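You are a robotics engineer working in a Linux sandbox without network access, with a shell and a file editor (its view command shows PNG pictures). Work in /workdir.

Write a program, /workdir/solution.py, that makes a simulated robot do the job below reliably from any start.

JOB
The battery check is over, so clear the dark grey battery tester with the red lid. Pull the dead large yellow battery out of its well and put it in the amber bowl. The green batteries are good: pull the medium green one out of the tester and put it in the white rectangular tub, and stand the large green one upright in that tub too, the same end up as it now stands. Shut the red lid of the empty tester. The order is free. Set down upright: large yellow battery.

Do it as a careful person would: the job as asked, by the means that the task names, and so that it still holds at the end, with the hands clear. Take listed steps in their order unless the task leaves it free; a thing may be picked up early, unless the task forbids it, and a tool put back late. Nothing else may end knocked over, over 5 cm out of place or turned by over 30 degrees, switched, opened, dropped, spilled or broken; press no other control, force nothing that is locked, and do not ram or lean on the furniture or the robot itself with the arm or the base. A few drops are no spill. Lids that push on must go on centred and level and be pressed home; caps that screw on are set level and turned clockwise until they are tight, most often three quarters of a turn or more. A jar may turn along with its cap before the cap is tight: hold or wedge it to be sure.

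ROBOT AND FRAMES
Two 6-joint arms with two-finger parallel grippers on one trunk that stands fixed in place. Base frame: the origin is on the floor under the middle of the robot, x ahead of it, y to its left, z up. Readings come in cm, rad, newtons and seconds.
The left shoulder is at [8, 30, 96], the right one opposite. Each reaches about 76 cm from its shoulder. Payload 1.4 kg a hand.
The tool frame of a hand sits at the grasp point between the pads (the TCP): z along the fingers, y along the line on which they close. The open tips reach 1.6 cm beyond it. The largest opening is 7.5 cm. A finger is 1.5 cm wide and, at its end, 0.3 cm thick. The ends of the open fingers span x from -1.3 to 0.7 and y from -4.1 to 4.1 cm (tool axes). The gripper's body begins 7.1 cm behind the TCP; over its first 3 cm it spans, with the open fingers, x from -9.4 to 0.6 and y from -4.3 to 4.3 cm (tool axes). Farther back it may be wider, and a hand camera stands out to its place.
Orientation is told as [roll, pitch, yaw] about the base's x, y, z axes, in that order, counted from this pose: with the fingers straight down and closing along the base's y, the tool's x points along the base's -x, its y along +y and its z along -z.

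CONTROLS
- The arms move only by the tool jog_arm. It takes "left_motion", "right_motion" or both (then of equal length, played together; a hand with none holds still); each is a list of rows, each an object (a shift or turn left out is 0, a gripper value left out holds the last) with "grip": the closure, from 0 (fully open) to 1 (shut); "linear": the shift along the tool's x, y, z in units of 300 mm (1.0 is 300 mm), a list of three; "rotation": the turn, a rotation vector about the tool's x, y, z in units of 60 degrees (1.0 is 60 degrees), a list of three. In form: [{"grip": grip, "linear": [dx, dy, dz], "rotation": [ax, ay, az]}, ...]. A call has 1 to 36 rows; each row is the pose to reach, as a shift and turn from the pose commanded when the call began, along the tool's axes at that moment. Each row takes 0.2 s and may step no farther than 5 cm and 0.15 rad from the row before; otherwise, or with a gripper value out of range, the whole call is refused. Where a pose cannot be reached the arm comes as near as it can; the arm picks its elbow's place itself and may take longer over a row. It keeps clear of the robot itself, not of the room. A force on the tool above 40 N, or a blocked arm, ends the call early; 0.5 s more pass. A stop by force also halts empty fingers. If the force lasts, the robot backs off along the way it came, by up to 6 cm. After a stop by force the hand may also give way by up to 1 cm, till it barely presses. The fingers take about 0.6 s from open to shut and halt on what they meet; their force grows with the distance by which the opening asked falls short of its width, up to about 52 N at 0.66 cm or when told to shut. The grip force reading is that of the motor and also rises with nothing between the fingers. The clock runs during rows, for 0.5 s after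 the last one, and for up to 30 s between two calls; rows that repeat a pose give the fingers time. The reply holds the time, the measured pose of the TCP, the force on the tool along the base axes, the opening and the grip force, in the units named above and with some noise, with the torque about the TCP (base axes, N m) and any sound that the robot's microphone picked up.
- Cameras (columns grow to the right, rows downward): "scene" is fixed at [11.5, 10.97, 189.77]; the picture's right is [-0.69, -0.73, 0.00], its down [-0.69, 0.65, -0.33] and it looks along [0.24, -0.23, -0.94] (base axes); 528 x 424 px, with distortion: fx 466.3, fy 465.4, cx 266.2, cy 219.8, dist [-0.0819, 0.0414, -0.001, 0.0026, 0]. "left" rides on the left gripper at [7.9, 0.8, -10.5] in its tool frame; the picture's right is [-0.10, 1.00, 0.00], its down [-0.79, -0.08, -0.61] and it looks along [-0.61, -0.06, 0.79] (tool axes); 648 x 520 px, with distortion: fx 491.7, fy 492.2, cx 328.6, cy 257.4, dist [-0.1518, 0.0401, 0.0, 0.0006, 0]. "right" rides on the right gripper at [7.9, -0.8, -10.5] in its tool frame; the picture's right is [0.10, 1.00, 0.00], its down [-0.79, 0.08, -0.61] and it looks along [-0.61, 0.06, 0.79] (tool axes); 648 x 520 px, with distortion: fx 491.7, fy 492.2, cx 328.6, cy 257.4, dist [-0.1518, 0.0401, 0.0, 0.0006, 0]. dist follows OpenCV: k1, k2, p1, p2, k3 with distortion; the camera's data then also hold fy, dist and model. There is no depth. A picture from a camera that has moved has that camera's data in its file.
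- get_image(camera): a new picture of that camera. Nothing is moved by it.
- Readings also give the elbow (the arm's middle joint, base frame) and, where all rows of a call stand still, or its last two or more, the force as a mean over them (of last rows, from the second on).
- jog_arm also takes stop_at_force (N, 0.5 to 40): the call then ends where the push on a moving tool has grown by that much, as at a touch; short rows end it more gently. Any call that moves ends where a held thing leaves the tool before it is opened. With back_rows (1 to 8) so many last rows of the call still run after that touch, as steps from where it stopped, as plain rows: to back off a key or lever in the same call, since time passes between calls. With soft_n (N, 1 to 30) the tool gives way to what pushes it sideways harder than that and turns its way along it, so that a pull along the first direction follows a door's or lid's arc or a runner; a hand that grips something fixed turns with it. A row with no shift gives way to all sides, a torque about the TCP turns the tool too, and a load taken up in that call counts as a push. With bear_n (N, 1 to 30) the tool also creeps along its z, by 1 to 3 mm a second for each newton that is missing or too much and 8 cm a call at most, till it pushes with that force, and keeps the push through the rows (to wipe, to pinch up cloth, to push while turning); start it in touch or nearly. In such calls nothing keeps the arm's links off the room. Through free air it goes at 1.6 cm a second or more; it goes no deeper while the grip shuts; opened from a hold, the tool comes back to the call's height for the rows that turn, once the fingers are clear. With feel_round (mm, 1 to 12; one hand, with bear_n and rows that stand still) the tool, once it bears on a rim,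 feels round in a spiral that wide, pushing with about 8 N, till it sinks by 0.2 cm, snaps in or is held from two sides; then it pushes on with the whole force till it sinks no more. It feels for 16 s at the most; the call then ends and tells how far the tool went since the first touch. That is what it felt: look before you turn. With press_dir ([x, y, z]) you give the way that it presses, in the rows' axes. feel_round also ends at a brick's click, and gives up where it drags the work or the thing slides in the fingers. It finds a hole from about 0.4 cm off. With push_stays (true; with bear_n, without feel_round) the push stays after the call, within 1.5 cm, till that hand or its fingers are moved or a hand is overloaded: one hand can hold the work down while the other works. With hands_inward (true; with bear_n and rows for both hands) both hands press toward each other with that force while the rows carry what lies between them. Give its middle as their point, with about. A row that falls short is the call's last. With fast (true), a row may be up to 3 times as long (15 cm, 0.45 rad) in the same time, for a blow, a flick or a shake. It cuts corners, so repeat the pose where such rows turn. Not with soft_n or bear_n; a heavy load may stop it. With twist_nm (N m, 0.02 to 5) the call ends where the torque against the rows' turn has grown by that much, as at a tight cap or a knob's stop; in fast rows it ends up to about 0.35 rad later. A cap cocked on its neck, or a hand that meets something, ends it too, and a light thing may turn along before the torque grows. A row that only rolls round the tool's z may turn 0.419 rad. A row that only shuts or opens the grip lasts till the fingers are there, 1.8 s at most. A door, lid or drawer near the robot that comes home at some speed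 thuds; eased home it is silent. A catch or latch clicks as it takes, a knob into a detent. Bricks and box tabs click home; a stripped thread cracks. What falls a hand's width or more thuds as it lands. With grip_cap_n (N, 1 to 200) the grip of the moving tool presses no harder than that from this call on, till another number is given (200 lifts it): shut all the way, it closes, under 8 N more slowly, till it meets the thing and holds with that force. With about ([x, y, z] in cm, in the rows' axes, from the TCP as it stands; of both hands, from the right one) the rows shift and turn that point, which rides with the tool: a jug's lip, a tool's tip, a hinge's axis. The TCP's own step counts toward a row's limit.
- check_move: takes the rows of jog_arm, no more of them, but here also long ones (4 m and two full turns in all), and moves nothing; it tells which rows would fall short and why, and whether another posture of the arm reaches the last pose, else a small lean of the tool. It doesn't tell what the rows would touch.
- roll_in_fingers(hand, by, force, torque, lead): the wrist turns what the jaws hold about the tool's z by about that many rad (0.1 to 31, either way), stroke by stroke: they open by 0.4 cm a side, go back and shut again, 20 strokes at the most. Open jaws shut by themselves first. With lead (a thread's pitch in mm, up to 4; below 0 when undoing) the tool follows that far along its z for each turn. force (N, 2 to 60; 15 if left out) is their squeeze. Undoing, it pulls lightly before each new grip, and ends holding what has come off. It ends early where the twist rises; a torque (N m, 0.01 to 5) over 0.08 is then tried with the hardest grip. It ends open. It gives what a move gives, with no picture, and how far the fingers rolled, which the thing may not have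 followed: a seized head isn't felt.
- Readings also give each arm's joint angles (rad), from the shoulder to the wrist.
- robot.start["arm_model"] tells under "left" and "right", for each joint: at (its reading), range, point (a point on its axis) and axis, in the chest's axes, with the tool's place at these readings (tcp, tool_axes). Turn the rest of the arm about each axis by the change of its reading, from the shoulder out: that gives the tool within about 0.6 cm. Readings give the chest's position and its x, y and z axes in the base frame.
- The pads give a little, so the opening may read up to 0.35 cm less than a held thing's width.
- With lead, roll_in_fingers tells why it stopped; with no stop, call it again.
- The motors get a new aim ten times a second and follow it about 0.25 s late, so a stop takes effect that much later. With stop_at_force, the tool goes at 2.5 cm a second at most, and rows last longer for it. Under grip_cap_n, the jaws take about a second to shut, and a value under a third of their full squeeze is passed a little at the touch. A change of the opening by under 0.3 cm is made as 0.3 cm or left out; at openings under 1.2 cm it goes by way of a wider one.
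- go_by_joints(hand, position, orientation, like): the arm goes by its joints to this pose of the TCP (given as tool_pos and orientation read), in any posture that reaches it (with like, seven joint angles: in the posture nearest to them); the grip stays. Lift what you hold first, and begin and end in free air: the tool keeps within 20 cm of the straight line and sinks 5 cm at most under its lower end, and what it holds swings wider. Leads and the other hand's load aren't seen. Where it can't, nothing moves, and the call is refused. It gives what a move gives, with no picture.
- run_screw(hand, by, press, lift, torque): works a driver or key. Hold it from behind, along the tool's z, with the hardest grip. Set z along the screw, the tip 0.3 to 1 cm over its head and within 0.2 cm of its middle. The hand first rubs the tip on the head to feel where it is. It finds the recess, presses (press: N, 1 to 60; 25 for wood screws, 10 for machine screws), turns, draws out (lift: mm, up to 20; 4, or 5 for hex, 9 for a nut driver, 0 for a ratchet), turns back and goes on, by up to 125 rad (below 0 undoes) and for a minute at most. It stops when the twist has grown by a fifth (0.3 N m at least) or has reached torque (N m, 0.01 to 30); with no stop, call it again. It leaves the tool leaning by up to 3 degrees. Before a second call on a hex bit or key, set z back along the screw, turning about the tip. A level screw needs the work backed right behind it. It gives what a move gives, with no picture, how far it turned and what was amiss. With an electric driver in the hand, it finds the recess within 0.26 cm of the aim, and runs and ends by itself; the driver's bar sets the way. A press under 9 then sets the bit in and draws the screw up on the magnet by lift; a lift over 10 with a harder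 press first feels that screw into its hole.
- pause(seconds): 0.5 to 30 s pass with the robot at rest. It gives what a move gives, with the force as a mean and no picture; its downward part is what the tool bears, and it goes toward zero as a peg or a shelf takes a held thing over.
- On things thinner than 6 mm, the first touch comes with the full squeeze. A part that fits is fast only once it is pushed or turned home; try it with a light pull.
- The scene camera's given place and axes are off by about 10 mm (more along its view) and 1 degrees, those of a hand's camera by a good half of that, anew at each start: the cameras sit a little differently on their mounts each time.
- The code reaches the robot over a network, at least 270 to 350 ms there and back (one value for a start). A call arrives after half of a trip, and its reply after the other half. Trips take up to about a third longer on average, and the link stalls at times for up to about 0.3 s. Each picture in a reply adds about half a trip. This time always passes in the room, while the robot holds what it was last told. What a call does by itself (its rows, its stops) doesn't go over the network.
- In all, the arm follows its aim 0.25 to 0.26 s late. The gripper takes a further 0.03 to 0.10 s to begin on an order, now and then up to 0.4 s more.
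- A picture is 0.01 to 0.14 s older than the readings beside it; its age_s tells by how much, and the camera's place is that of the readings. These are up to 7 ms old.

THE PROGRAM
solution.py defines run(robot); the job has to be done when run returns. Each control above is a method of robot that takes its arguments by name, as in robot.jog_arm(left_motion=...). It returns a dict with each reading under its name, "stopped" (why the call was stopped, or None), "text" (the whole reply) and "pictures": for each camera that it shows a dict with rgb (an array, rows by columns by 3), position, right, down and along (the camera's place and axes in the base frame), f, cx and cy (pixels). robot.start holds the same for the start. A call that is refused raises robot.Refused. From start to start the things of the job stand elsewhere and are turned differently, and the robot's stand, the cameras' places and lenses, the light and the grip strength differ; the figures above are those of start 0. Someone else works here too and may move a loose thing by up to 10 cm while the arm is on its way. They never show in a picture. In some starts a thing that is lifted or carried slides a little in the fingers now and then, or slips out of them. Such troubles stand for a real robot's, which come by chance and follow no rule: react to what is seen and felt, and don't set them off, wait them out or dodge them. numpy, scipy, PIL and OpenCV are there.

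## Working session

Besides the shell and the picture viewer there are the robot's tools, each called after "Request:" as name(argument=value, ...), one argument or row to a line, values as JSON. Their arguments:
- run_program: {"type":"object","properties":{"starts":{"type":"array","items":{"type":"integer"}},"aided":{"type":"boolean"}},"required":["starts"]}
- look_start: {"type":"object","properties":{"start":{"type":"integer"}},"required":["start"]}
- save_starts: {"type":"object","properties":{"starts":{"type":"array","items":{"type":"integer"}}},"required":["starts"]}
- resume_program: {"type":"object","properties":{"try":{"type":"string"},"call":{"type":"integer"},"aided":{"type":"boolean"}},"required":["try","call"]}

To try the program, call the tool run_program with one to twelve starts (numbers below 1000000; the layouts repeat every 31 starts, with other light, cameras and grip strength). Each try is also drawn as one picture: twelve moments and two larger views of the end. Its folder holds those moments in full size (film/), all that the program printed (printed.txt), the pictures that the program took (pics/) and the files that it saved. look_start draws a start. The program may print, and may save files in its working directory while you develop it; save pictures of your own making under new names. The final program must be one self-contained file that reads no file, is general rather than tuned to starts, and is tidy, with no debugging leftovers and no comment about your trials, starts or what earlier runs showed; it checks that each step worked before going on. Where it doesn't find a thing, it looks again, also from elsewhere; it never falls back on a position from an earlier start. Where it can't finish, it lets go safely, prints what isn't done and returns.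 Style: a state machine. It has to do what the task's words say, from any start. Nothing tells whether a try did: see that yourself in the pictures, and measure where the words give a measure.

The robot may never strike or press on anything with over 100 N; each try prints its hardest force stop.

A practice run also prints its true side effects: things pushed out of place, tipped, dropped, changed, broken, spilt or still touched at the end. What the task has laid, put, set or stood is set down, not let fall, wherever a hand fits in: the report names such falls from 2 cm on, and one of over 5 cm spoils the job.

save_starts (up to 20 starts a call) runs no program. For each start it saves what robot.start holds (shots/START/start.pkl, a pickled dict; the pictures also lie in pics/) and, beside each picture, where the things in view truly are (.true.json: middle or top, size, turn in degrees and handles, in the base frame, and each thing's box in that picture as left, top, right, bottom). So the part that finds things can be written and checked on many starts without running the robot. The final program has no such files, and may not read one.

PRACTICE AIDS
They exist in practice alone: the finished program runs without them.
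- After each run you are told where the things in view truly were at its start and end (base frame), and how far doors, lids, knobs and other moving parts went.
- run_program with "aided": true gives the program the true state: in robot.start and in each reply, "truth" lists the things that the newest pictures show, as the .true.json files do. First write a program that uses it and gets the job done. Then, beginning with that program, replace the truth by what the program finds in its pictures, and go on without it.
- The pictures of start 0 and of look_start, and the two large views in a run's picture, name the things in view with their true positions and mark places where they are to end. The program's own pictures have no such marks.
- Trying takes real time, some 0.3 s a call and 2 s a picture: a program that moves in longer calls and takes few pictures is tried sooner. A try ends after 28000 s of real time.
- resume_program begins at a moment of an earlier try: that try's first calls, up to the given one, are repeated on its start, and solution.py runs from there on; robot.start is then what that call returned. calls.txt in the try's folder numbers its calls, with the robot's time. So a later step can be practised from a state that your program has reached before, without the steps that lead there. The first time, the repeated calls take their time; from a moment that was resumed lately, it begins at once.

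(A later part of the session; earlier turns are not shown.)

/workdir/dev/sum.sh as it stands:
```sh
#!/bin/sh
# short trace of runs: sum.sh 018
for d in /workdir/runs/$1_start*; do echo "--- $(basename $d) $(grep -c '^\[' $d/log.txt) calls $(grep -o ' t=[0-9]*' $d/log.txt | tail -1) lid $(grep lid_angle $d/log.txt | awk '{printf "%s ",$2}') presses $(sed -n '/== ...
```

```bash
cd /workdir; dev/sum.sh 019 0; for s in 36 8; do sed -n '/== pull_lid/,$p' runs/019_start$s/log.txt | grep -v "find_tub\|find_bowl\|== cal\|== cho\|== rec\|== sur" | cut -c1-125 | head -34; echo; done; sed -n '/== pull_lid/,$p' runs/019_start14/log.txt | head -8 | cut -c1-150; grep -m3 -A1 "find_tester 0.[0-4]" runs/019_start19/log.txt | grep tester
```

```text
--- 019_start10 128 calls  t=186 lid  presses 0 clicks 0
--- 019_start13 126 calls  t=222 lid  presses 0 clicks 0
--- 019_start14 156 calls  t=314 lid 100 100 100 100  presses 0 clicks 0
--- 019_start19 503 calls  t=1085 lid 100  presses 256 clicks 0
--- 019_start36 198 calls  t=383 lid 100 5 5 5 5  presses 42 clicks 0
--- 019_start8 157 calls  t=304 lid 100 4 4 0  presses 27 clicks 1
== pull_lid  
[134] l t=233 n=9 read=[ 54.38  10.32 109.47] F=[ 7.7 -3.4  4.8] w=7.5 gf=0.0  
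[135] pic left 
     fit [67.95  3.93 91.5 ] up=[-0.01 -0.    1.  ] f=0.96 
     lid_angle 100
[136] l t=240 n=23 read=[ 59.89   7.83 111.1 ] F=[ 0.3 -0.5 -0.3] w=7.5 gf=0.0  
[137] l t=241 n=2 read=[ 62.58   6.78 111.64] F=[-7.1  3.5 -2.7] w=7.5 gf=0.1  
[138] pic left 
     fit [67.57  4.15 91.57] up=[-0.01 -0.01  1.  ] f=0.94 
[139] l t=243 n=5 read=[ 70.93   4.95 111.68] F=[-13.3   4.8  -4.7] w=0.0 gf=44.5  
[140] l t=244 n=1 read=[ 70.95   4.79 111.04] F=[-0.6  0.5  0.9] w=0.0 gf=44.9  
[141] l t=246 n=1 read=[ 70.84   4.71 110.42] F=[-2.2  0.3 -1.4] w=0.0 gf=44.9  
[142] l t=252 n=28 read=[ 63.77   4.23 103.39] F=[-3.1  2.9  1.3] w=0.0 gf=44.8  
== press_lid  
!! SETBACK press_lid a move was refused: row 7 steps farther than a row can; nothing moved
[143] l t=254 n=4 read=[ 60.91   5.5  105.48] F=[ 5.7 -2.2  0.5] w=7.45 gf=0.1  
[144] l t=259 n=22 read=[ 27.83  45.38 110.79] F=[4.6 0.2 5.5] w=7.45 gf=0.0  
[145] pic scene lid[67.2, 5.4, 99.3]a4.0
     find_tester 0.63 [67.5   3.72] 2
== pull_lid  
[146] l t=266 n=19 read=[ 54.15   9.29 106.55] F=[-10.4   5.1  -6.4] w=7.45 gf=0.0  
[147] pic left tester[65.7, 5.4, 95.0]
     fit [67.9   3.57 91.45] up=[-0.01  0.01  1.  ] f=0.84 
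     lid_angle 5
[148] l t=271 n=14 read=[ 52.11   7.31 106.25] F=[ 8.3 -3.3  2.7] w=7.45 gf=0.0  
[149] l t=272 n=3 read=[ 54.41   6.16 102.33] F=[-1.2  1.6  1.1] w=7.45 gf=0.1  
[150] pic left 
     fit [66.98  3.87 91.39] up=[0.03 0.01 1.  ] f=0.64 
[151] l t=275 n=5 read=[ 62.41   4.12 101.62] F=[-12.8   6.3  -4.9] w=0.0 gf=40.1  
[152] l t=276 n=1 read=[ 62.97   4.17 102.16] F=[-6.   2.  -3.6] w=0.0 gf=39.8  
[153] l t=277 n=1 read=[ 62.92   4.27 103.56] F=[ 8.5 -5.5  2.5] w=0.0 gf=40.3  
[154] l t=278 n=1 read=[ 62.87   4.48 103.37] F=[-4.5  1.2 -2.3] w=0.0 gf=40.4  
[155] l t=279 n=1 read=[ 62.99   4.41 104.11] F=[ 1.6 -0.7  0.1] w=0.0 gf=40.9  
[156] l t=283 n=15 read=[ 62.72   4.52 101.45] F=[ 6.2 -3.3  1.5] w=0.0 gf=40.5  

== pull_lid  
[108] l t=183 n=9 read=[ 53.46  18.47 107.95] F=[-2.3  0.1 -3.4] w=7.5 gf=0.0  
[109] pic left 
     fit [70.   17.06 91.4 ] up=[-0. -0.  1.] f=0.96 
     lid_angle 100
[110] l t=189 n=19 read=[ 60.38  16.83 108.91] F=[3.  0.2 0.2] w=7.5 gf=0.0  
[111] l t=190 n=2 read=[ 63.33  16.26 109.2 ] F=[-8.7  1.2 -3.8] w=7.5 gf=0.1  
[112] pic left 
     fit [69.62 17.27 91.49] up=[ 0.01 -0.    1.  ] f=0.95 
[113] l t=193 n=5 read=[ 71.79  15.8  109.59] F=[-13.9   2.6  -5.4] w=0.0 gf=39.7  
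[114] l t=194 n=1 read=[ 71.76  15.67 108.35] F=[-14.2   2.3  -5.7] w=0.0 gf=39.7  
[115] l t=200 n=29 read=[ 64.37  14.93 101.69] F=[-10.3   3.8  -1.5] w=0.0 gf=40.5  
== press_lid  
!! SETBACK press_lid a move was refused: row 7 steps farther than a row can; nothing moved
[116] l t=202 n=4 read=[ 61.21  15.48 104.65] F=[ 8.4 -3.   1.8] w=7.5 gf=0.0  
[117] l t=207 n=19 read=[ 25.69  42.02 109.55] F=[3.5 0.8 4.8] w=7.5 gf=0.2  
[118] pic scene lid[67.2, 15.3, 99.3]a4.1
     find_tester 0.64 [69.86 17.06] 2
== pull_lid  
[119] l t=213 n=16 read=[ 53.08  17.76 105.78] F=[-11.1   2.3  -6.1] w=7.5 gf=0.0  
[120] pic left 
     fit [69.89 16.79 91.26] up=[ 0. -0.  1.] f=0.83 
     lid_angle 4
[121] l t=217 n=10 read=[ 51.81  16.29 105.27] F=[ 8.4 -3.9  4.4] w=7.5 gf=0.0  
[122] l t=218 n=3 read=[ 54.35  15.58 101.09] F=[ 1.4 -0.8  1.6] w=7.5 gf=0.1  
[123] pic left 
     fit [69.91 17.16 91.83] up=[-0.06  0.01  1.  ] f=0.68 
[124] l t=221 n=5 read=[ 62.93  15.19 100.83] F=[-2.   0.3 -0.5] w=0.0 gf=39.8  
[125] l t=222 n=1 read=[ 63.49  15.14 101.42] F=[-4.4  1.2 -2.7] w=0.0 gf=40.1  
[126] l t=223 n=1 read=[ 63.78  15.2  102.59] F=[-0.7  0.  -1. ] w=0.0 gf=40.2  
[127] l t=224 n=1 read=[ 63.77  15.23 102.63] F=[ 1.7  0.1 -0.8] w=0.0 gf=40.6  
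[128] l t=225 n=1 read=[ 63.63  15.22 102.66] F=[ 7.8 -3.   2.8] w=0.0 gf=40.1  
[129] l t=229 n=15 read=[ 63.51  15.21 101.26] F=[ 6.3 -1.4  3.1] w=0.0 gf=40.5  
== press_lid  

== pull_lid  
[118] l t=203 n=15 read=[ 26.17  44.45 109.75] F=[2.4 1.2 4.7] w=7.5 gf=0.0  
[119] r t=207 n=18 read=[ 52.72  -9.56 108.19] F=[-8.1 -4.1 -5.4] w=7.5 gf=0.0  
[120] pic right 
     fit [70.49 -4.92 91.37] up=[-0.    0.01  1.  ] f=0.92 
     lid_angle 100
[121] r t=214 n=25 read=[ 60.97  -6.73 108.97] F=[6.2 1.7 1.8] w=7.5 gf=0.0  
[122] r t=215 n=2 read=[ 63.58  -5.68 109.49] F=[-7.7 -2.8 -2.1] w=7.5 gf=0.1  
     find_tester 0.26 [67.92 15.21] -12
     find_tester 0.19 [120.52  10.66] -26
     find_tester 0.30 [63.1  15.52] -177
```

```bash
cd /workdir; ls; wc -l src/*; cat mk.sh; cat src/00* src/10_geometry.py src/20_arm.py
```

```text
__pycache__
dev
hm.py
mk.sh
mont.py
ov.py
pics
runs
shots
solution.py
src
start0
summ.py
v
zoom.py
  108 src/10_geometry.py
  217 src/20_arm.py
  306 src/30_vision.py
  231 src/40_things.py
  263 src/50_scene.py
  233 src/60_plan.py
  423 src/70_job.py
 1781 total
#!/bin/sh
# usage: mk.sh [final | extra files...]
cd /workdir
if [ "$1" = final ]; then cat src/[0-9]*.py > solution.py
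else cat src/[0-9]*.py "$@" dev/spy.py > solution.py; fi
python3 -m py_compile solution.py && wc -l solution.py
"""Clear the battery tester: sort the three batteries and shut the lid.

The scene camera maps the counter. The hand cameras find the batteries, guide the
grasps and check every step. Lengths are in cm, angles in rad, all in the base frame.
"""
from collections import Counter, namedtuple
from copy import copy

import cv2
import numpy as np
from scipy.ndimage import map_coordinates
from scipy.optimize import least_squares
from scipy.spatial.transform import Rotation

UP = np.array([0.0, 0.0, 1.0])
FINGERS_DOWN = np.diag([-1.0, 1.0, -1.0])
COUNTER = 91.4
FULL_OPENING = 7.5
DEG = np.pi / 180


class Setback(Exception):
    """A step did not work as planned."""


# ---------------------------------------------------------------- geometry

def rot(vector):
    return cv2.Rodrigues(np.array(vector, float))[0]


def rotvec(matrix):
    return Rotation.from_matrix(matrix).as_rotvec()


def norm(vector):
    return np.linalg.norm(vector, axis=-1)


def unit(vector):
    return vector / (norm(vector)[..., None] + 1e-12)


def wrap(angle):
    return (angle + np.pi) % (2 * np.pi) - np.pi


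def heading(yaw):
    return np.array([np.cos(yaw), np.sin(yaw), 0.0])


def bearing(vector):
    return np.arctan2(vector[1], vector[0])


def between(start, end):
    """The shortest turn, as a rotation vector, from one direction to another."""
    normal = np.cross(start, end)
    return unit(normal) * np.arctan2(norm(normal), start @ end)


def without(vector, direction):
    return vector - (vector @ direction) * direction


def tool_axes(yaw, tilt):
    """Axes of a tool whose fingers lean by tilt from straight down toward the heading yaw."""
    return rot(yaw * UP) @ rot([0, -tilt, 0]) @ FINGERS_DOWN


def ahead(axes):
    """The level direction in which the fingers of a tool point."""
    return heading(bearing(axes[:, 2]))


class Pose(namedtuple("Pose", "p R")):
    """A place and its axes."""

    def __matmul__(self, other):
        return Pose(self.p + self.R @ other.p, self.R @ other.R)

    def inverse(self):
        return Pose(-self.R.T @ self.p, self.R.T)

    def outer(self, points):
        return np.asarray(points, float) @ self.R.T + self.p

    def inner(self, points):
        return (np.asarray(points, float) - self.p) @ self.R

    def shifted(self, by):
        return Pose(self.p + by, self.R)

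    def turned(self, by, pivot):
        turn = rot(by)
        return Pose(pivot + turn @ (self.p - pivot), turn @ self.R)

    def toward(self, other, share):
        return Pose(self.p + share * (other.p - self.p), self.R @ rot(share * rotvec(self.R.T @ other.R)))


ORIGIN = Pose(np.zeros(3), np.eye(3))


def level(place, yaw=0.0):
    return Pose(np.array(place, float), rot(yaw * UP))


# ---------------------------------------------------------------- arms

class Arm:
    """Kinematics of one arm, built from the robot's own arm model."""

    def __init__(self, model, chest):
        real = norm(np.array(model["axis"])) > 0.5
        self.at = np.array(model["at"])[real]
        self.range = np.array(model["range"])[real]
        self.points = np.array(model["point"])[real] + chest
        self.axes = unit(np.array(model["axis"])[real])
        self.tool = Pose(np.array(model["tcp"]) + chest, rot(rotvec(np.array(model["tool_axes"]).T)))
        base, shoulder, elbow, forearm, hand, roll = self.points
        wrist = hand + self.axes[4] * ((roll - hand) @ self.axes[4])
        self.base, self.wrist = base, self.tool.inner(wrist)
        self.shoulder = norm((shoulder - base)[:2]), shoulder[2]
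        self.links = norm(np.diff([shoulder, elbow, forearm, wrist], axis=0))
        self.zero = self.angles(self.tool)[0]
        self.signs = np.array([np.sign(wrap(self.angles(self.forward(self.at + step))[0] - self.zero) @ step)
                               for step in 0.01 * np.eye(6)])

    def angles(self, pose):
        upper, fore, last = self.links
        wrist = pose.outer(self.wrist)
        swing = bearing(wrist - self.base)
        out, fingers = heading(swing), pose.R[:, 2]
        pitch = np.arctan2(fingers[2], fingers @ out)
        side = np.arcsin(np.clip(fingers[1] * out[0] - fingers[0] * out[1], -1, 1))
        far = (wrist - self.base) @ out - self.shoulder[0] - last * np.cos(pitch)
        high = wrist[2] - self.shoulder[1] - last * np.sin(pitch)
        span = np.hypot(far, high)
        bend = np.arccos(np.clip((span ** 2 - upper ** 2 - fore ** 2) / (2 * upper * fore), -1, 1))
        lift = np.arctan2(high, far) + np.arctan2(fore * np.sin(bend), upper + fore * np.cos(bend))
        across = np.cos(pitch) * UP - np.sin(pitch) * out
        roll = np.arctan2(across @ pose.R[:, 1], -across @ pose.R[:, 0])
        return np.array([swing, lift, bend, pitch - lift + bend, side, roll]), upper + fore - span

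    def inverse(self, pose):
        """Joint angles for a pose, and the reach that is left over."""
        angles, spare = self.angles(pose)
        return self.at + self.signs * wrap(angles - self.zero), spare

    def chain(self, joints):
        """How each link has moved from where the model has it."""
        links = [ORIGIN]
        for point, axis, turn in zip(self.points, self.axes, joints - self.at):
            links.append(links[-1] @ ORIGIN.turned(axis * turn, point))
        return links[1:]

    def forward(self, joints):
        return self.chain(joints)[-1] @ self.tool

    def skeleton(self, joints):
        return np.array([link.outer(point) for link, point in zip(self.chain(joints), self.points)])


class Hand:
    """One hand. Its poses are true ones: the readings with the measured errors taken out."""

    FRICTION = np.array([0.004, 0.010, 0.007, 0.006, 0.005, 0.005])
    STIFFNESS = np.array([8000, 8000, 8000, 1200, 1200, 1200])
    ERRORS = np.array([0.01, 0.01, 0.01, 0.05, 0.03, 0.05, 2.5, 2.5, 0.4])

    def __init__(self, robot, side):
        self.robot, self.side, self.reply = robot, side, robot.start
        self.arm = Arm(robot.start["arm_model"][side], np.array(robot.start["chest position"]))
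        self.told_mount = self.read_pose().inverse() @ camera_pose(robot.start["pictures"][side])
        self.mount = self.told_mount
        self.offsets, self.shift = np.zeros(6), np.zeros(3)
        self.calibrated = self.heard_click = False
        self.resync()

    def read_pose(self):
        axes = Rotation.from_euler("xyz", self.reply[self.side + "_orientation"]).as_matrix()
        return Pose(np.array(self.reply[self.side + "_tool_pos"], float), axes @ FINGERS_DOWN)

    def resync(self):
        """Take the pose that is read as the one commanded, as after a call that ended early."""
        self.command = self.read_pose()
        self.joints = self.arm.inverse(self.command)[0]
        self.sag, self.drag = np.zeros(6), np.zeros(6)

    def true(self, joints):
        return self.arm.forward(joints + self.offsets).shifted(self.shift)

    @property
    def pose(self):
        return self.true(self.arm.inverse(self.read_pose())[0])

    @property
    def goal(self):
        return self.true(self.joints)

    @property
    def width(self):
        return self.reply[self.side + "_width"]

    @property
    def squeeze(self):
        return self.reply[self.side + "_finger_force"]

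    def body(self):
        """Centres and radii of spheres that cover the arm and the hand."""
        pose = self.pose
        bones = self.arm.skeleton(self.solve(pose)[0] + self.offsets) + self.shift
        bones = np.insert(bones, 5, 1.9 * bones[4] - 0.9 * pose.outer(self.arm.wrist), 0)
        spheres = [(point, 4.6) for ends in zip(bones, bones[1:]) for point in np.linspace(*ends, 7)]
        return spheres + [(pose.outer(sphere[:3]), sphere[3] + 0.6) for sphere in hand_spheres(self.width)]

    def solve(self, pose):
        """Joint readings for a pose, and how far inside the arm's range it lies (cm)."""
        joints, spare = self.arm.inverse(pose.shifted(-self.shift))
        joints = joints - self.offsets
        room = min((joints - self.arm.range[:, 0]).min(), (self.arm.range[:, 1] - joints).min())
        return joints, min(spare, 20 * room)

    def margin(self, *poses):
        return min(self.solve(pose)[1] for pose in poses)

    def radial(self, point):
        return bearing(point - self.arm.base)

    def within_reach(self, pose):
        """The pose, drawn toward the arm's base as far as is needed."""
        options = [pose.shifted(-far * heading(self.radial(pose.p))) for far in range(16)]
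        return next((option for option in options if self.margin(option) > 1), options[-1])

    def play(self, path, opening=None, **options):
        """Run through joint goals, one a row, leading each by the friction that it has to overcome."""
        for first in range(0, len(path), 36):
            rows, start = [], self.command
            for joints in path[first:first + 36]:
                self.drag = np.clip(self.drag + joints - self.joints, -self.FRICTION, self.FRICTION)
                self.joints = joints
                aim = np.clip(joints + self.sag + self.drag, *(self.arm.range + [0.03, -0.03]).T)
                self.command = self.arm.forward(aim)
                step = start.inverse() @ self.command
                rows.append({"linear": list(step.p / 30), "rotation": list(rotvec(step.R) / (60 * DEG))})
                if opening is not None:
                    rows[-1]["grip"] = 1 - opening / FULL_OPENING
            try:
                self.reply = self.robot.jog_arm(**{self.side + "_motion": rows}, **options)
            except self.robot.Refused as refusal:
                self.resync()
                raise Setback(f"a move was refused: {refusal}")
            self.heard_click |= "click" in self.reply["text"]
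            if self.reply["stopped"] or "out of reach" in self.reply["text"]:
                self.resync()
                raise Setback(f"the {self.side} arm stopped: {self.reply['stopped'] or 'out of reach'}")

    def move(self, *poses, pace=2.0, opening=None):
        """Go in straight lines through the poses, by pace cm a row."""
        path, start = [], self.goal
        for end in poses:
            rows = int(1 + max(norm(end.p - start.p) / pace, norm(rotvec(start.R.T @ end.R)) / (0.04 * pace)))
            for row in range(1, rows + 1):
                joints, margin = self.solve(start.toward(end, row / rows))
                if margin < 0:
                    raise Setback(f"a pose is beyond the {self.side} arm")
                path.append(joints)
            start = end
        self.play(path, opening)

    def swing(self, pose, opening=None, pace=2.5):
        """Go to a pose by the joints, in free air."""
        joints, start = self.solve(pose)[0], self.goal
        rows = int(2 + max(norm(pose.p - start.p) / pace, np.abs(joints - self.joints).max() / 0.06,
                           norm(rotvec(start.R.T @ pose.R)) / 0.08))
        self.play(list(np.linspace(self.joints, joints, rows + 1)[1:]), opening)

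    def settle(self, within=0.15):
        """Take out what friction and load leave between the goal and the pose that is read."""
        for _ in range(4):
            if norm(self.pose.p - self.goal.p) < within:
                break
            error = self.joints - self.arm.inverse(self.read_pose())[0]
            self.sag = np.clip(self.sag + 0.8 * error, -0.06, 0.06)
            self.play([self.joints])

    def grip(self, opening, force=200):
        self.play([self.joints] * 3, opening, grip_cap_n=force)

    def touch_down(self, most):
        """Go down in short steps until the hand no longer follows. Gives whether it met something."""
        for _ in range(int(most / 0.7)):
            high = self.pose.p[2]
            self.move(self.goal.shifted(-0.7 * UP), pace=0.35)
            if high - self.pose.p[2] < 0.25 and self.pose.p[2] - self.goal.p[2] > 0.9:
                return True
        return False

    def press(self, force):
        """Bear down with that force and ease off again. Each joint is led by what it will yield."""
        rest, self.sag = self.arm.inverse(self.read_pose())[0], np.zeros(6)
        levers = np.array([self.arm.forward(rest + step).p[2] for step in 1e-4 * np.eye(6)])
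        levers = (levers - self.arm.forward(rest).p[2]) / 1e-4
        forces = np.r_[np.linspace(0, force, int(force / 4) + 2)[1:], force]
        self.play([rest - now * levers / self.STIFFNESS for now in np.r_[forces, forces[::-1], 0]])

    def look(self):
        picture = self.robot.get_image(camera=self.side)["pictures"][self.side]
        joints = self.arm.inverse(camera_pose(picture) @ self.told_mount.inverse())[0]
        return HandView(picture, self, joints)

    def calibrate(self, view, seen, known):
        """Find the errors of the readings from a thing that was seen at one pose and stands at another."""
        from_tool = view.tool.inverse() @ seen

        def misfit(errors):
            now = self.arm.forward(view.joints + errors[:6]).shifted(errors[6:]) @ from_tool
            return np.r_[(now.p - known.p) / 0.1, rotvec(now.R @ known.R.T) / [0.005, 0.005, 0.03],
                         errors / self.ERRORS]

        errors = least_squares(misfit, np.zeros(9)).x
        self.offsets, self.shift, self.calibrated = errors[:6], errors[6:], True

cat: 'src/00*': No such file or directory
```

```bash
cd /workdir; cat src/70_job.py
```

```text
# ---------------------------------------------------------------- the state machine

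class Job:
    """Each state is a method that does its step, checks it and returns the next state."""

    CELL_TRIES, LID_TRIES, SETBACKS = 14, 4, 30

    def __init__(self, robot):
        self.hands = [Hand(robot, side) for side in ("left", "right")]
        self.scene = Scene(robot, self.hands)
        self.cells, self.tester = self.scene.cells, self.scene.tester
        self.planner = Planner(self.hands, self.scene)
        self.hand = self.hands[0]
        self.cell = self.axes = self.opening = self.place = self.held = None
        self.lid_shut, self.inspected, self.tries = False, [], Counter()

    def run(self):
        state, setbacks = self.wake, 0
        while state:
            try:
                state = state()
            except Setback as setback:
                print(f"{state.__name__}: {setback}")
                setbacks += 1
                state = self.recover if setbacks < self.SETBACKS else self.give_up if setbacks < self.SETBACKS + 3 else None
        left = [f"the {cell.name} is not set down in the {cell.home}" for cell in self.cells if not self.scene.is_done(cell)]
        left += [] if self.lid_shut else ["the lid is not shut"]
        print("Not done: " + "; ".join(left) if left else "The job is done.")

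    # ---- moves that the states share

    def clear_of(self, hand, pose):
        """A pose drawn back from this one and high enough to travel at."""
        return hand.within_reach(pose.shifted(max(0, COUNTER + 15 - pose.p[2]) * UP - 3 * heading(hand.radial(pose.p))))

    def withdraw(self, hand):
        """Lift the hand from among the things."""
        if hand.goal.p[2] < COUNTER + 9:
            hand.swing(hand.within_reach(hand.goal.shifted(5 * UP - 1.5 * ahead(hand.goal.R))), pace=1.0)
        if hand.goal.p[2] < COUNTER + 14:
            hand.swing(self.clear_of(hand, hand.goal), FULL_OPENING)

    def park(self, hand):
        yaw = np.sign(hand.arm.base[1]) * 35 * DEG
        rest = Pose(hand.arm.base * [1, 1, 0] + 24 * heading(yaw) + (COUNTER + 17) * UP, tool_axes(yaw, 30 * DEG))
        if norm(hand.goal.p - rest.p) > 2:
            self.withdraw(hand)
            hand.swing(rest)

    def take(self, hand):
        """Make this the working hand, with the other one out of its way."""
        for other in self.hands:
            if other is not hand:
                self.park(other)
        self.hand = hand

    def nearest_hand(self, place):
        return min(self.hands, key=lambda hand: norm(hand.arm.base - place))

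    def travel(self, pose):
        self.withdraw(self.hand)
        self.hand.swing(self.clear_of(self.hand, pose), FULL_OPENING)
        self.hand.move(pose)

    def look_at(self, target, distance, turn=0.0):
        """Bring the working hand to where its camera shows the target just under the fingertips."""
        hand, yaw = self.hand, self.hand.radial(target) + turn
        self.withdraw(hand)
        for far in np.arange(distance, 50, 2.0):
            place = target * [1, 1, 0] - far * heading(yaw) + (COUNTER + 15.5) * UP
            tilt = np.arctan2(far + 13, place[2] + 3 - target[2]) - 26 * DEG
            pose = Pose(place, tool_axes(yaw, max(tilt, 25 * DEG)))
            if hand.margin(pose) > 1 and (self.tester.pose is None or self.tester.depth(place) < -3):
                hand.swing(pose, FULL_OPENING)
                return hand.look()
        raise Setback("there is no pose to look from")

    def holds(self):
        return -0.55 < self.hand.width - 2 * self.cell.radius < 0.25

    def see_held(self, *swings):
        """Update how the battery sits in the fingers. It may have swung round the pads by one of these angles."""
        if not self.holds():
            raise Setback(f"the {self.cell.name} is not in the fingers")
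        view = self.hand.look()
        guesses = [view.tool @ self.held.turned([0, swing, 0], 0.85 * UP) for swing in swings or [0]]
        pose, found = max((sight_cell(view, self.cell, guess, [0.7, 0.2, 0.7], [0.04, 0.15, 0.04], view.tool.R)
                           for guess in guesses), key=lambda pair: pair[1])
        if found > 0.45:
            self.held = view.tool.inverse() @ pose

    def swing_to_hang(self):
        """The turn round the pads that would leave the held battery hanging straight."""
        return between(self.held.R[:, 2] * [1, 0, 1], self.hand.pose.R[2] * [1, 0, 1])[1]

    # ---- states: getting to know the place

    def wake(self):
        for hand in self.hands:
            self.park(hand)
        return self.survey

    def survey(self):
        """Map the counter. What the scene camera does not show is looked for with the hands."""
        scene, self.cell = self.scene, None
        for hand in self.hands:
            self.park(hand)
        scene.counter = scene.look()
        missing = scene.survey(scene.counter, [scene.tester, scene.tub, scene.bowl])
        for side in (30, 0, -30):
            if missing:
                target = np.array([58, side, COUNTER])
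                self.take(self.nearest_hand(target))
                missing = scene.survey(self.look_at(target, 22), missing)
        if missing:
            raise Setback(f"the {missing[0].NAME} was not found")
        return self.calibrate

    def calibrate(self):
        """Measure the errors of each hand against the tester."""
        scene = self.scene
        for hand in self.hands:
            if not hand.calibrated:
                self.take(hand)
                view = self.look_at(self.tester.pose.outer(Tester.MIDDLE), 17)
                hand.grip(4.2)
                hand.mount, found = fit_mount(hand, [view, hand.look()])
                if found < 0.45:
                    raise Setback("the fingers were not found in the picture")
                view.place()
                seen, found = sight_tester(view, self.tester.model(self.cells), self.tester.pose, 200)
                score, now = scene.find(scene.look(), self.tester)
                if found < 0.55 or (score > Tester.LEAST_SCORE and norm(now.p - self.tester.pose.p) > 1.5):
                    raise Setback("the tester is not where it was")
                hand.calibrate(view, seen, self.tester.pose)
                view.place()
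                for cell in self.cells:
                    if cell.pose is None:
                        scene.spot(view, cell)
        return self.choose

    def choose(self):
        """Loose batteries come first, since they may stand in the way of those in the tester."""
        todo = [cell for cell in self.cells if not self.scene.is_done(cell) and self.tries[cell] < self.CELL_TRIES]
        self.cell = next((cell for cell in todo if cell.pose is None), None)
        if self.cell:
            return self.search
        self.cell = next((cell for cell in todo if cell.upright and not cell.ends_known), None)
        if self.cell:
            return self.examine
        if not todo:
            empty = not any(cell.in_well for cell in self.cells)
            return self.pull_lid if empty and not self.lid_shut and self.tries["lid"] < self.LID_TRIES else self.inspect
        loose = [cell for cell in todo if not cell.in_well][:1]
        plans = [(cell, self.planner.plan(cell, self.hand)) for cell in loose or todo]
        self.cell, grasp = min(plans, key=lambda pair: pair[1].cost if pair[1] else np.inf)
        self.tries[self.cell] += 1 if grasp else 4
        if not grasp:
            raise Setback(f"no hand can take the {self.cell.name}")
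        self.take(grasp.hand)
        self.axes = grasp.axes
        return self.aim

    def search(self):
        """Look where the scene camera shows the battery's colour, in its well, where it was last, and all round."""
        cell, scene = self.cell, self.scene
        self.tries[cell] += 1
        targets = scene.patches(cell)[:3] + [cell.last_place] * (cell.last_place is not None)
        targets += [self.tester.pose.p + [x, y, 0] for x, y in ((-16, -8), (-16, 8), (-10, -22), (-10, 22), (3, -12), (3, 12))]
        for target in targets:
            target = np.r_[target[:2], COUNTER + 2]
            hands = sorted(self.hands, key=lambda hand: norm(hand.arm.base - target))
            for hand in hands if norm(hands[1].arm.base - target) < 66 else hands[:1]:
                self.take(hand)
                view = self.look_at(target, 13, (0, 25, -25)[self.tries[cell] % 3] * DEG)
                if cell.well is not None and self.tester.depth(target) > -2 and scene.see_well(view, cell):
                    return self.choose
                scene.take_stock(view)
                if cell.pose is not None:
                    return self.choose
        self.tries[cell] += 4
        raise Setback(f"the {cell.name} was not found")

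    def examine(self):
        """Look at a fallen battery from the side until it is clear which end was up."""
        cell, evidence = self.cell, 0
        axis = bearing(cell.pose.R[:, 2])
        views = [(hand, turn) for hand in self.hands if norm(hand.arm.base - cell.pose.p) < 66
                 for turn in np.array([-45, -20, 0, 20, 45]) * DEG]
        views.sort(key=lambda pair: abs(np.cos(pair[0].radial(cell.pose.p) + pair[1] - axis)) + 0.4 * (pair[0] is not self.hand))
        for count, (hand, turn) in enumerate(views[:5]):
            self.take(hand)
            view = self.look_at(cell.pose.p, 9, turn)
            if not self.scene.see_cell(view, cell):
                raise Setback(f"the {cell.name} is not where it was")
            evidence += end_evidence(view, cell)
            if evidence < 0:
                cell.pose, evidence = end_for_end(cell, cell.pose), -evidence
            if count > 0 and evidence > 0.4:
                break
        cell.ends_known = True
        return self.choose

    # ---- states: moving a battery

    def aim(self):
        """Look at the battery from close by; plan anew if it is not where it was thought to be."""
        cell, planned = self.cell, self.cell.pose
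        self.travel(self.planner.approach(cell, self.axes)[0])
        if not self.scene.see_cell(self.hand.look(), cell):
            raise Setback(f"the {cell.name} is not where it was")
        moved = norm(cell.pose.p - planned.p) > 2 or cell.pose.R[:, 2] @ planned.R[:, 2] < np.cos(10 * DEG)
        return self.choose if moved else self.reach

    def reach(self):
        """Line the fingers up just before the battery, then put them round it."""
        cell, hand = self.cell, self.hand
        self.opening = self.planner.opening(cell, self.axes)
        _, before, grip = self.planner.approach(cell, self.axes)
        hand.move(before.shifted(UP - ahead(self.axes)), opening=self.opening)
        for _ in range(4):
            hand.move(before, pace=0.6)
            hand.settle()
            planned = cell.pose.p
            if not self.scene.see_cell(hand.look(), cell) or norm(cell.pose.p - planned) > 2:
                raise Setback(f"the {cell.name} has moved")
            _, before, grip = self.planner.approach(cell, self.axes)
            off = without(hand.pose.p - before.p, unit(grip.p - before.p))
            if abs(off @ self.axes[:, 1]) < 0.2 and norm(off) < 0.45:
                break
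        hand.move(grip, pace=0.5)
        hand.settle(0.25)
        return self.close

    def close(self):
        cell, hand = self.cell, self.hand
        fallen = cell.upright and not stands(cell.pose)
        held = squared(hand.pose.inverse() @ cell.pose)
        hand.grip(0, 15 if fallen else 200)
        if not self.holds():
            raise Setback(f"the fingers did not close on the {cell.name}")
        if fallen and not self.planner.will_pivot(cell, self.axes):
            self.tries[cell] += 1
            cell.pose = hand.pose @ held
            hand.grip(2 * cell.radius + 1.6)
            hand.move(self.planner.approach(cell, self.axes)[1], pace=0.6)
            return self.reach if self.tries[cell] < self.CELL_TRIES else self.choose
        self.held, cell.set_down, self.inspected = held, False, []
        return self.hang if fallen else self.lift

    def lift(self):
        cell, hand = self.cell, self.hand
        hand.move(hand.goal.shifted(3 * UP), pace=0.5)
        hand.settle(0.4)
        self.see_held()
        cell.in_well = False
        return self.carry

    def hang(self):
        """Lift a fallen battery by its top in a pinch so light that it swings upright."""
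        cell, hand, low = self.cell, self.hand, self.hand.goal
        for _ in range(5):
            hand.grip(2 * cell.radius + 0.7)
            hand.grip(0, 1)
            hand.grip(0, 1)
            if self.holds() and hand.squeeze < 3.2:
                break
        hand.move(low.shifted(5 * UP), pace=0.5)
        self.see_held(*np.linspace(0, 1, 5) * self.swing_to_hang())
        if abs(self.swing_to_hang()) > 35 * DEG:
            hand.move(low, pace=0.5)
            self.held = None
            raise Setback(f"the {cell.name} did not swing upright")
        pivot = hand.goal.outer(0.85 * UP)
        cell.pose = level(pivot - self.planner.PIVOT * UP)
        grasp = cheapest(self.planner.standing_grasps(cell, hand))
        if grasp.cost < 10:
            hand.move(Pose(pivot - 0.85 * grasp.axes[:, 2], grasp.axes), pace=1.0)
        hand.grip(0)
        self.see_held(*self.swing_to_hang() + np.array([-25, 0, 25]) * DEG)
        return self.carry

    def carry(self):
        """Take the battery over its home, or over a spot where the other hand can take it on."""
        cell, hand, planner, home = self.cell, self.hand, self.planner, self.scene.home(self.cell)
        self.scene.follow(home)
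        self.place = planner.best_place(cell, hand, self.held, hand.goal.R, planner.relay_spots(cell))
        if self.place.spot is None:
            raise Setback(f"there is no spot for the {cell.name}")
        down = planner.stance(cell, self.held, self.place.spot, self.place.axes)
        hand.move(*planner.route(cell, hand, self.held, down))
        hand.settle(0.4)
        self.see_held()
        if self.place.final and self.scene.follow(home):
            raise Setback(f"the {home.NAME} has been moved")
        if planner.place_cost(cell, hand, self.held, self.place.spot, self.place.axes) > self.place.cost + 3:
            raise Setback(f"the {cell.name} has shifted in the fingers")
        return self.lower

    def lower(self):
        hand, down = self.hand, self.planner.stance(self.cell, self.held, self.place.spot, self.place.axes)
        hand.move(down.shifted(1.5 * UP), pace=1.0)
        hand.settle(0.25)
        if not hand.touch_down(5.6):
            raise Setback(f"the {self.cell.name} met no floor")
        if hand.pose.p[2] > down.p[2] + 2:
            raise Setback(f"the {self.cell.name} met something above the floor")
        return self.release

    def release(self):
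        cell, hand = self.cell, self.hand
        pose = hand.pose @ self.held
        hand.move(hand.goal.shifted(0.5 * (hand.pose.p[2] - hand.goal.p[2]) * UP))
        self.opening = 2 * cell.radius + 1.8
        hand.grip(self.opening)
        cell.pose, cell.set_down, self.held = level(pose.p) if stands(pose) else pose, True, None
        return self.verify

    def verify(self):
        cell = self.cell
        view = self.look_at(cell.pose.p, 11)
        if not self.scene.see_cell(view, cell):
            raise Setback(f"the {cell.name} did not stay as it was set down")
        return self.choose

    # ---- states: the lid

    def on_tab(self, angle, tilt, hook, above):
        """The pose in which the shut fingers lie on the end of the lid's tab and reach past it by hook."""
        tester = self.tester
        square = bearing(tester.pose.R[:, 0])
        axes = tool_axes(square + 0.6 * wrap(self.hand.radial(tester.pose.p) - square), tilt)
        return Pose(tester.pose.outer(tester.on_lid(angle, 6.17)) - axes @ [0.65, 0, 1.6 - hook] + above * UP, axes)

    def pull_lid(self):
        """Hook the fingers over the tab and draw the lid down along its arc."""
        tester = self.tester
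        self.tries["lid"] += 1
        self.take(self.nearest_hand(tester.pose.p))
        hand = self.hand
        self.scene.see_lid(self.look_at(tester.pose.outer(Tester.MIDDLE), 14))
        tilt = next((tilt for tilt in np.arange(45, 90, 3) * DEG if hand.margin(self.on_tab(tester.lid, tilt, 2.2, 2)) > 1), None)
        if tilt is None:
            raise Setback("the lid is out of reach")
        low_tilt, bear = min(tilt, 55 * DEG), 1.5 + self.tries["lid"]
        arc = [(share * Tester.LID_OPEN, low_tilt + share * (tilt - low_tilt), 1 + 1.2 * share, -0.8 - (bear - 0.8) * share)
               for share in np.linspace(min(1, tester.lid / Tester.LID_OPEN), 0, 11)]
        over = self.on_tab(*arc[0][:3], 2)
        self.travel(over.shifted(-9 * ahead(over.R)))
        self.scene.see_tester(hand.look())
        hand.heard_click = False
        hand.move(self.on_tab(*arc[0][:3], 2), opening=0)
        hand.settle(0.3)
        hand.move(*[self.on_tab(*step) for step in arc], pace=0.6)
        return self.press_lid

    def press_lid(self):
        """Press harder and harder until the catch clicks."""
        hand = self.hand
        if hand.pose.p[2] > self.tester.pose.p[2] + Tester.HINGE[2] + 0.5:
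            for force in (10, 16, 22, 28, 34):
                if not hand.heard_click:
                    hand.press(force)
        return self.check_lid

    def check_lid(self):
        hand = self.hand
        hand.move(hand.within_reach(hand.goal.shifted(4 * UP)))
        self.scene.see_lid(self.look_at(self.tester.pose.outer(Tester.MIDDLE), 14))
        self.lid_shut = self.tester.lid < (8 if hand.heard_click else 1.5) * DEG
        if not self.lid_shut:
            raise Setback("the lid did not shut")
        return self.choose

    # ---- states: ending

    def inspect(self):
        """Look once more at all that was set down."""
        scene = self.scene
        for hand in self.hands:
            self.park(hand)
        scene.survey(scene.look(), [scene.tub, scene.bowl])
        for cell in self.cells:
            if scene.is_done(cell) and cell not in self.inspected:
                self.inspected.append(cell)
                self.take(self.nearest_hand(cell.pose.p))
                if not scene.see_cell(self.look_at(cell.pose.p, 11), cell) or not scene.is_done(cell):
                    raise Setback(f"the {cell.name} is no longer in its place")
        return self.finish

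    def finish(self):
        for hand in self.hands:
            self.park(hand)

    def let_go(self):
        """Open the fingers. A battery that they still hold is first lowered onto what is under it."""
        cell, hand = self.cell, self.hand
        if self.held is not None:
            held, self.held = self.held, None
            if self.holds():
                hand.touch_down(12)
                cell.set_down = True
            cell.lose((hand.pose @ held).p)
        if cell and self.opening and hand.width < self.opening:
            hand.grip(self.opening)

    def recover(self):
        """Go on with a battery that is still held; otherwise get clear and take stock."""
        cell, hand = self.cell, self.hand
        if self.held is not None and self.holds() and self.tries[cell] < self.CELL_TRIES:
            self.tries[cell] += 1
            hand.grip(0)
            return self.lift if cell.in_well else self.carry
        self.let_go()
        return self.survey

    def give_up(self):
        self.let_go()
        return self.finish


def run(robot):
    Job(robot).run()
```

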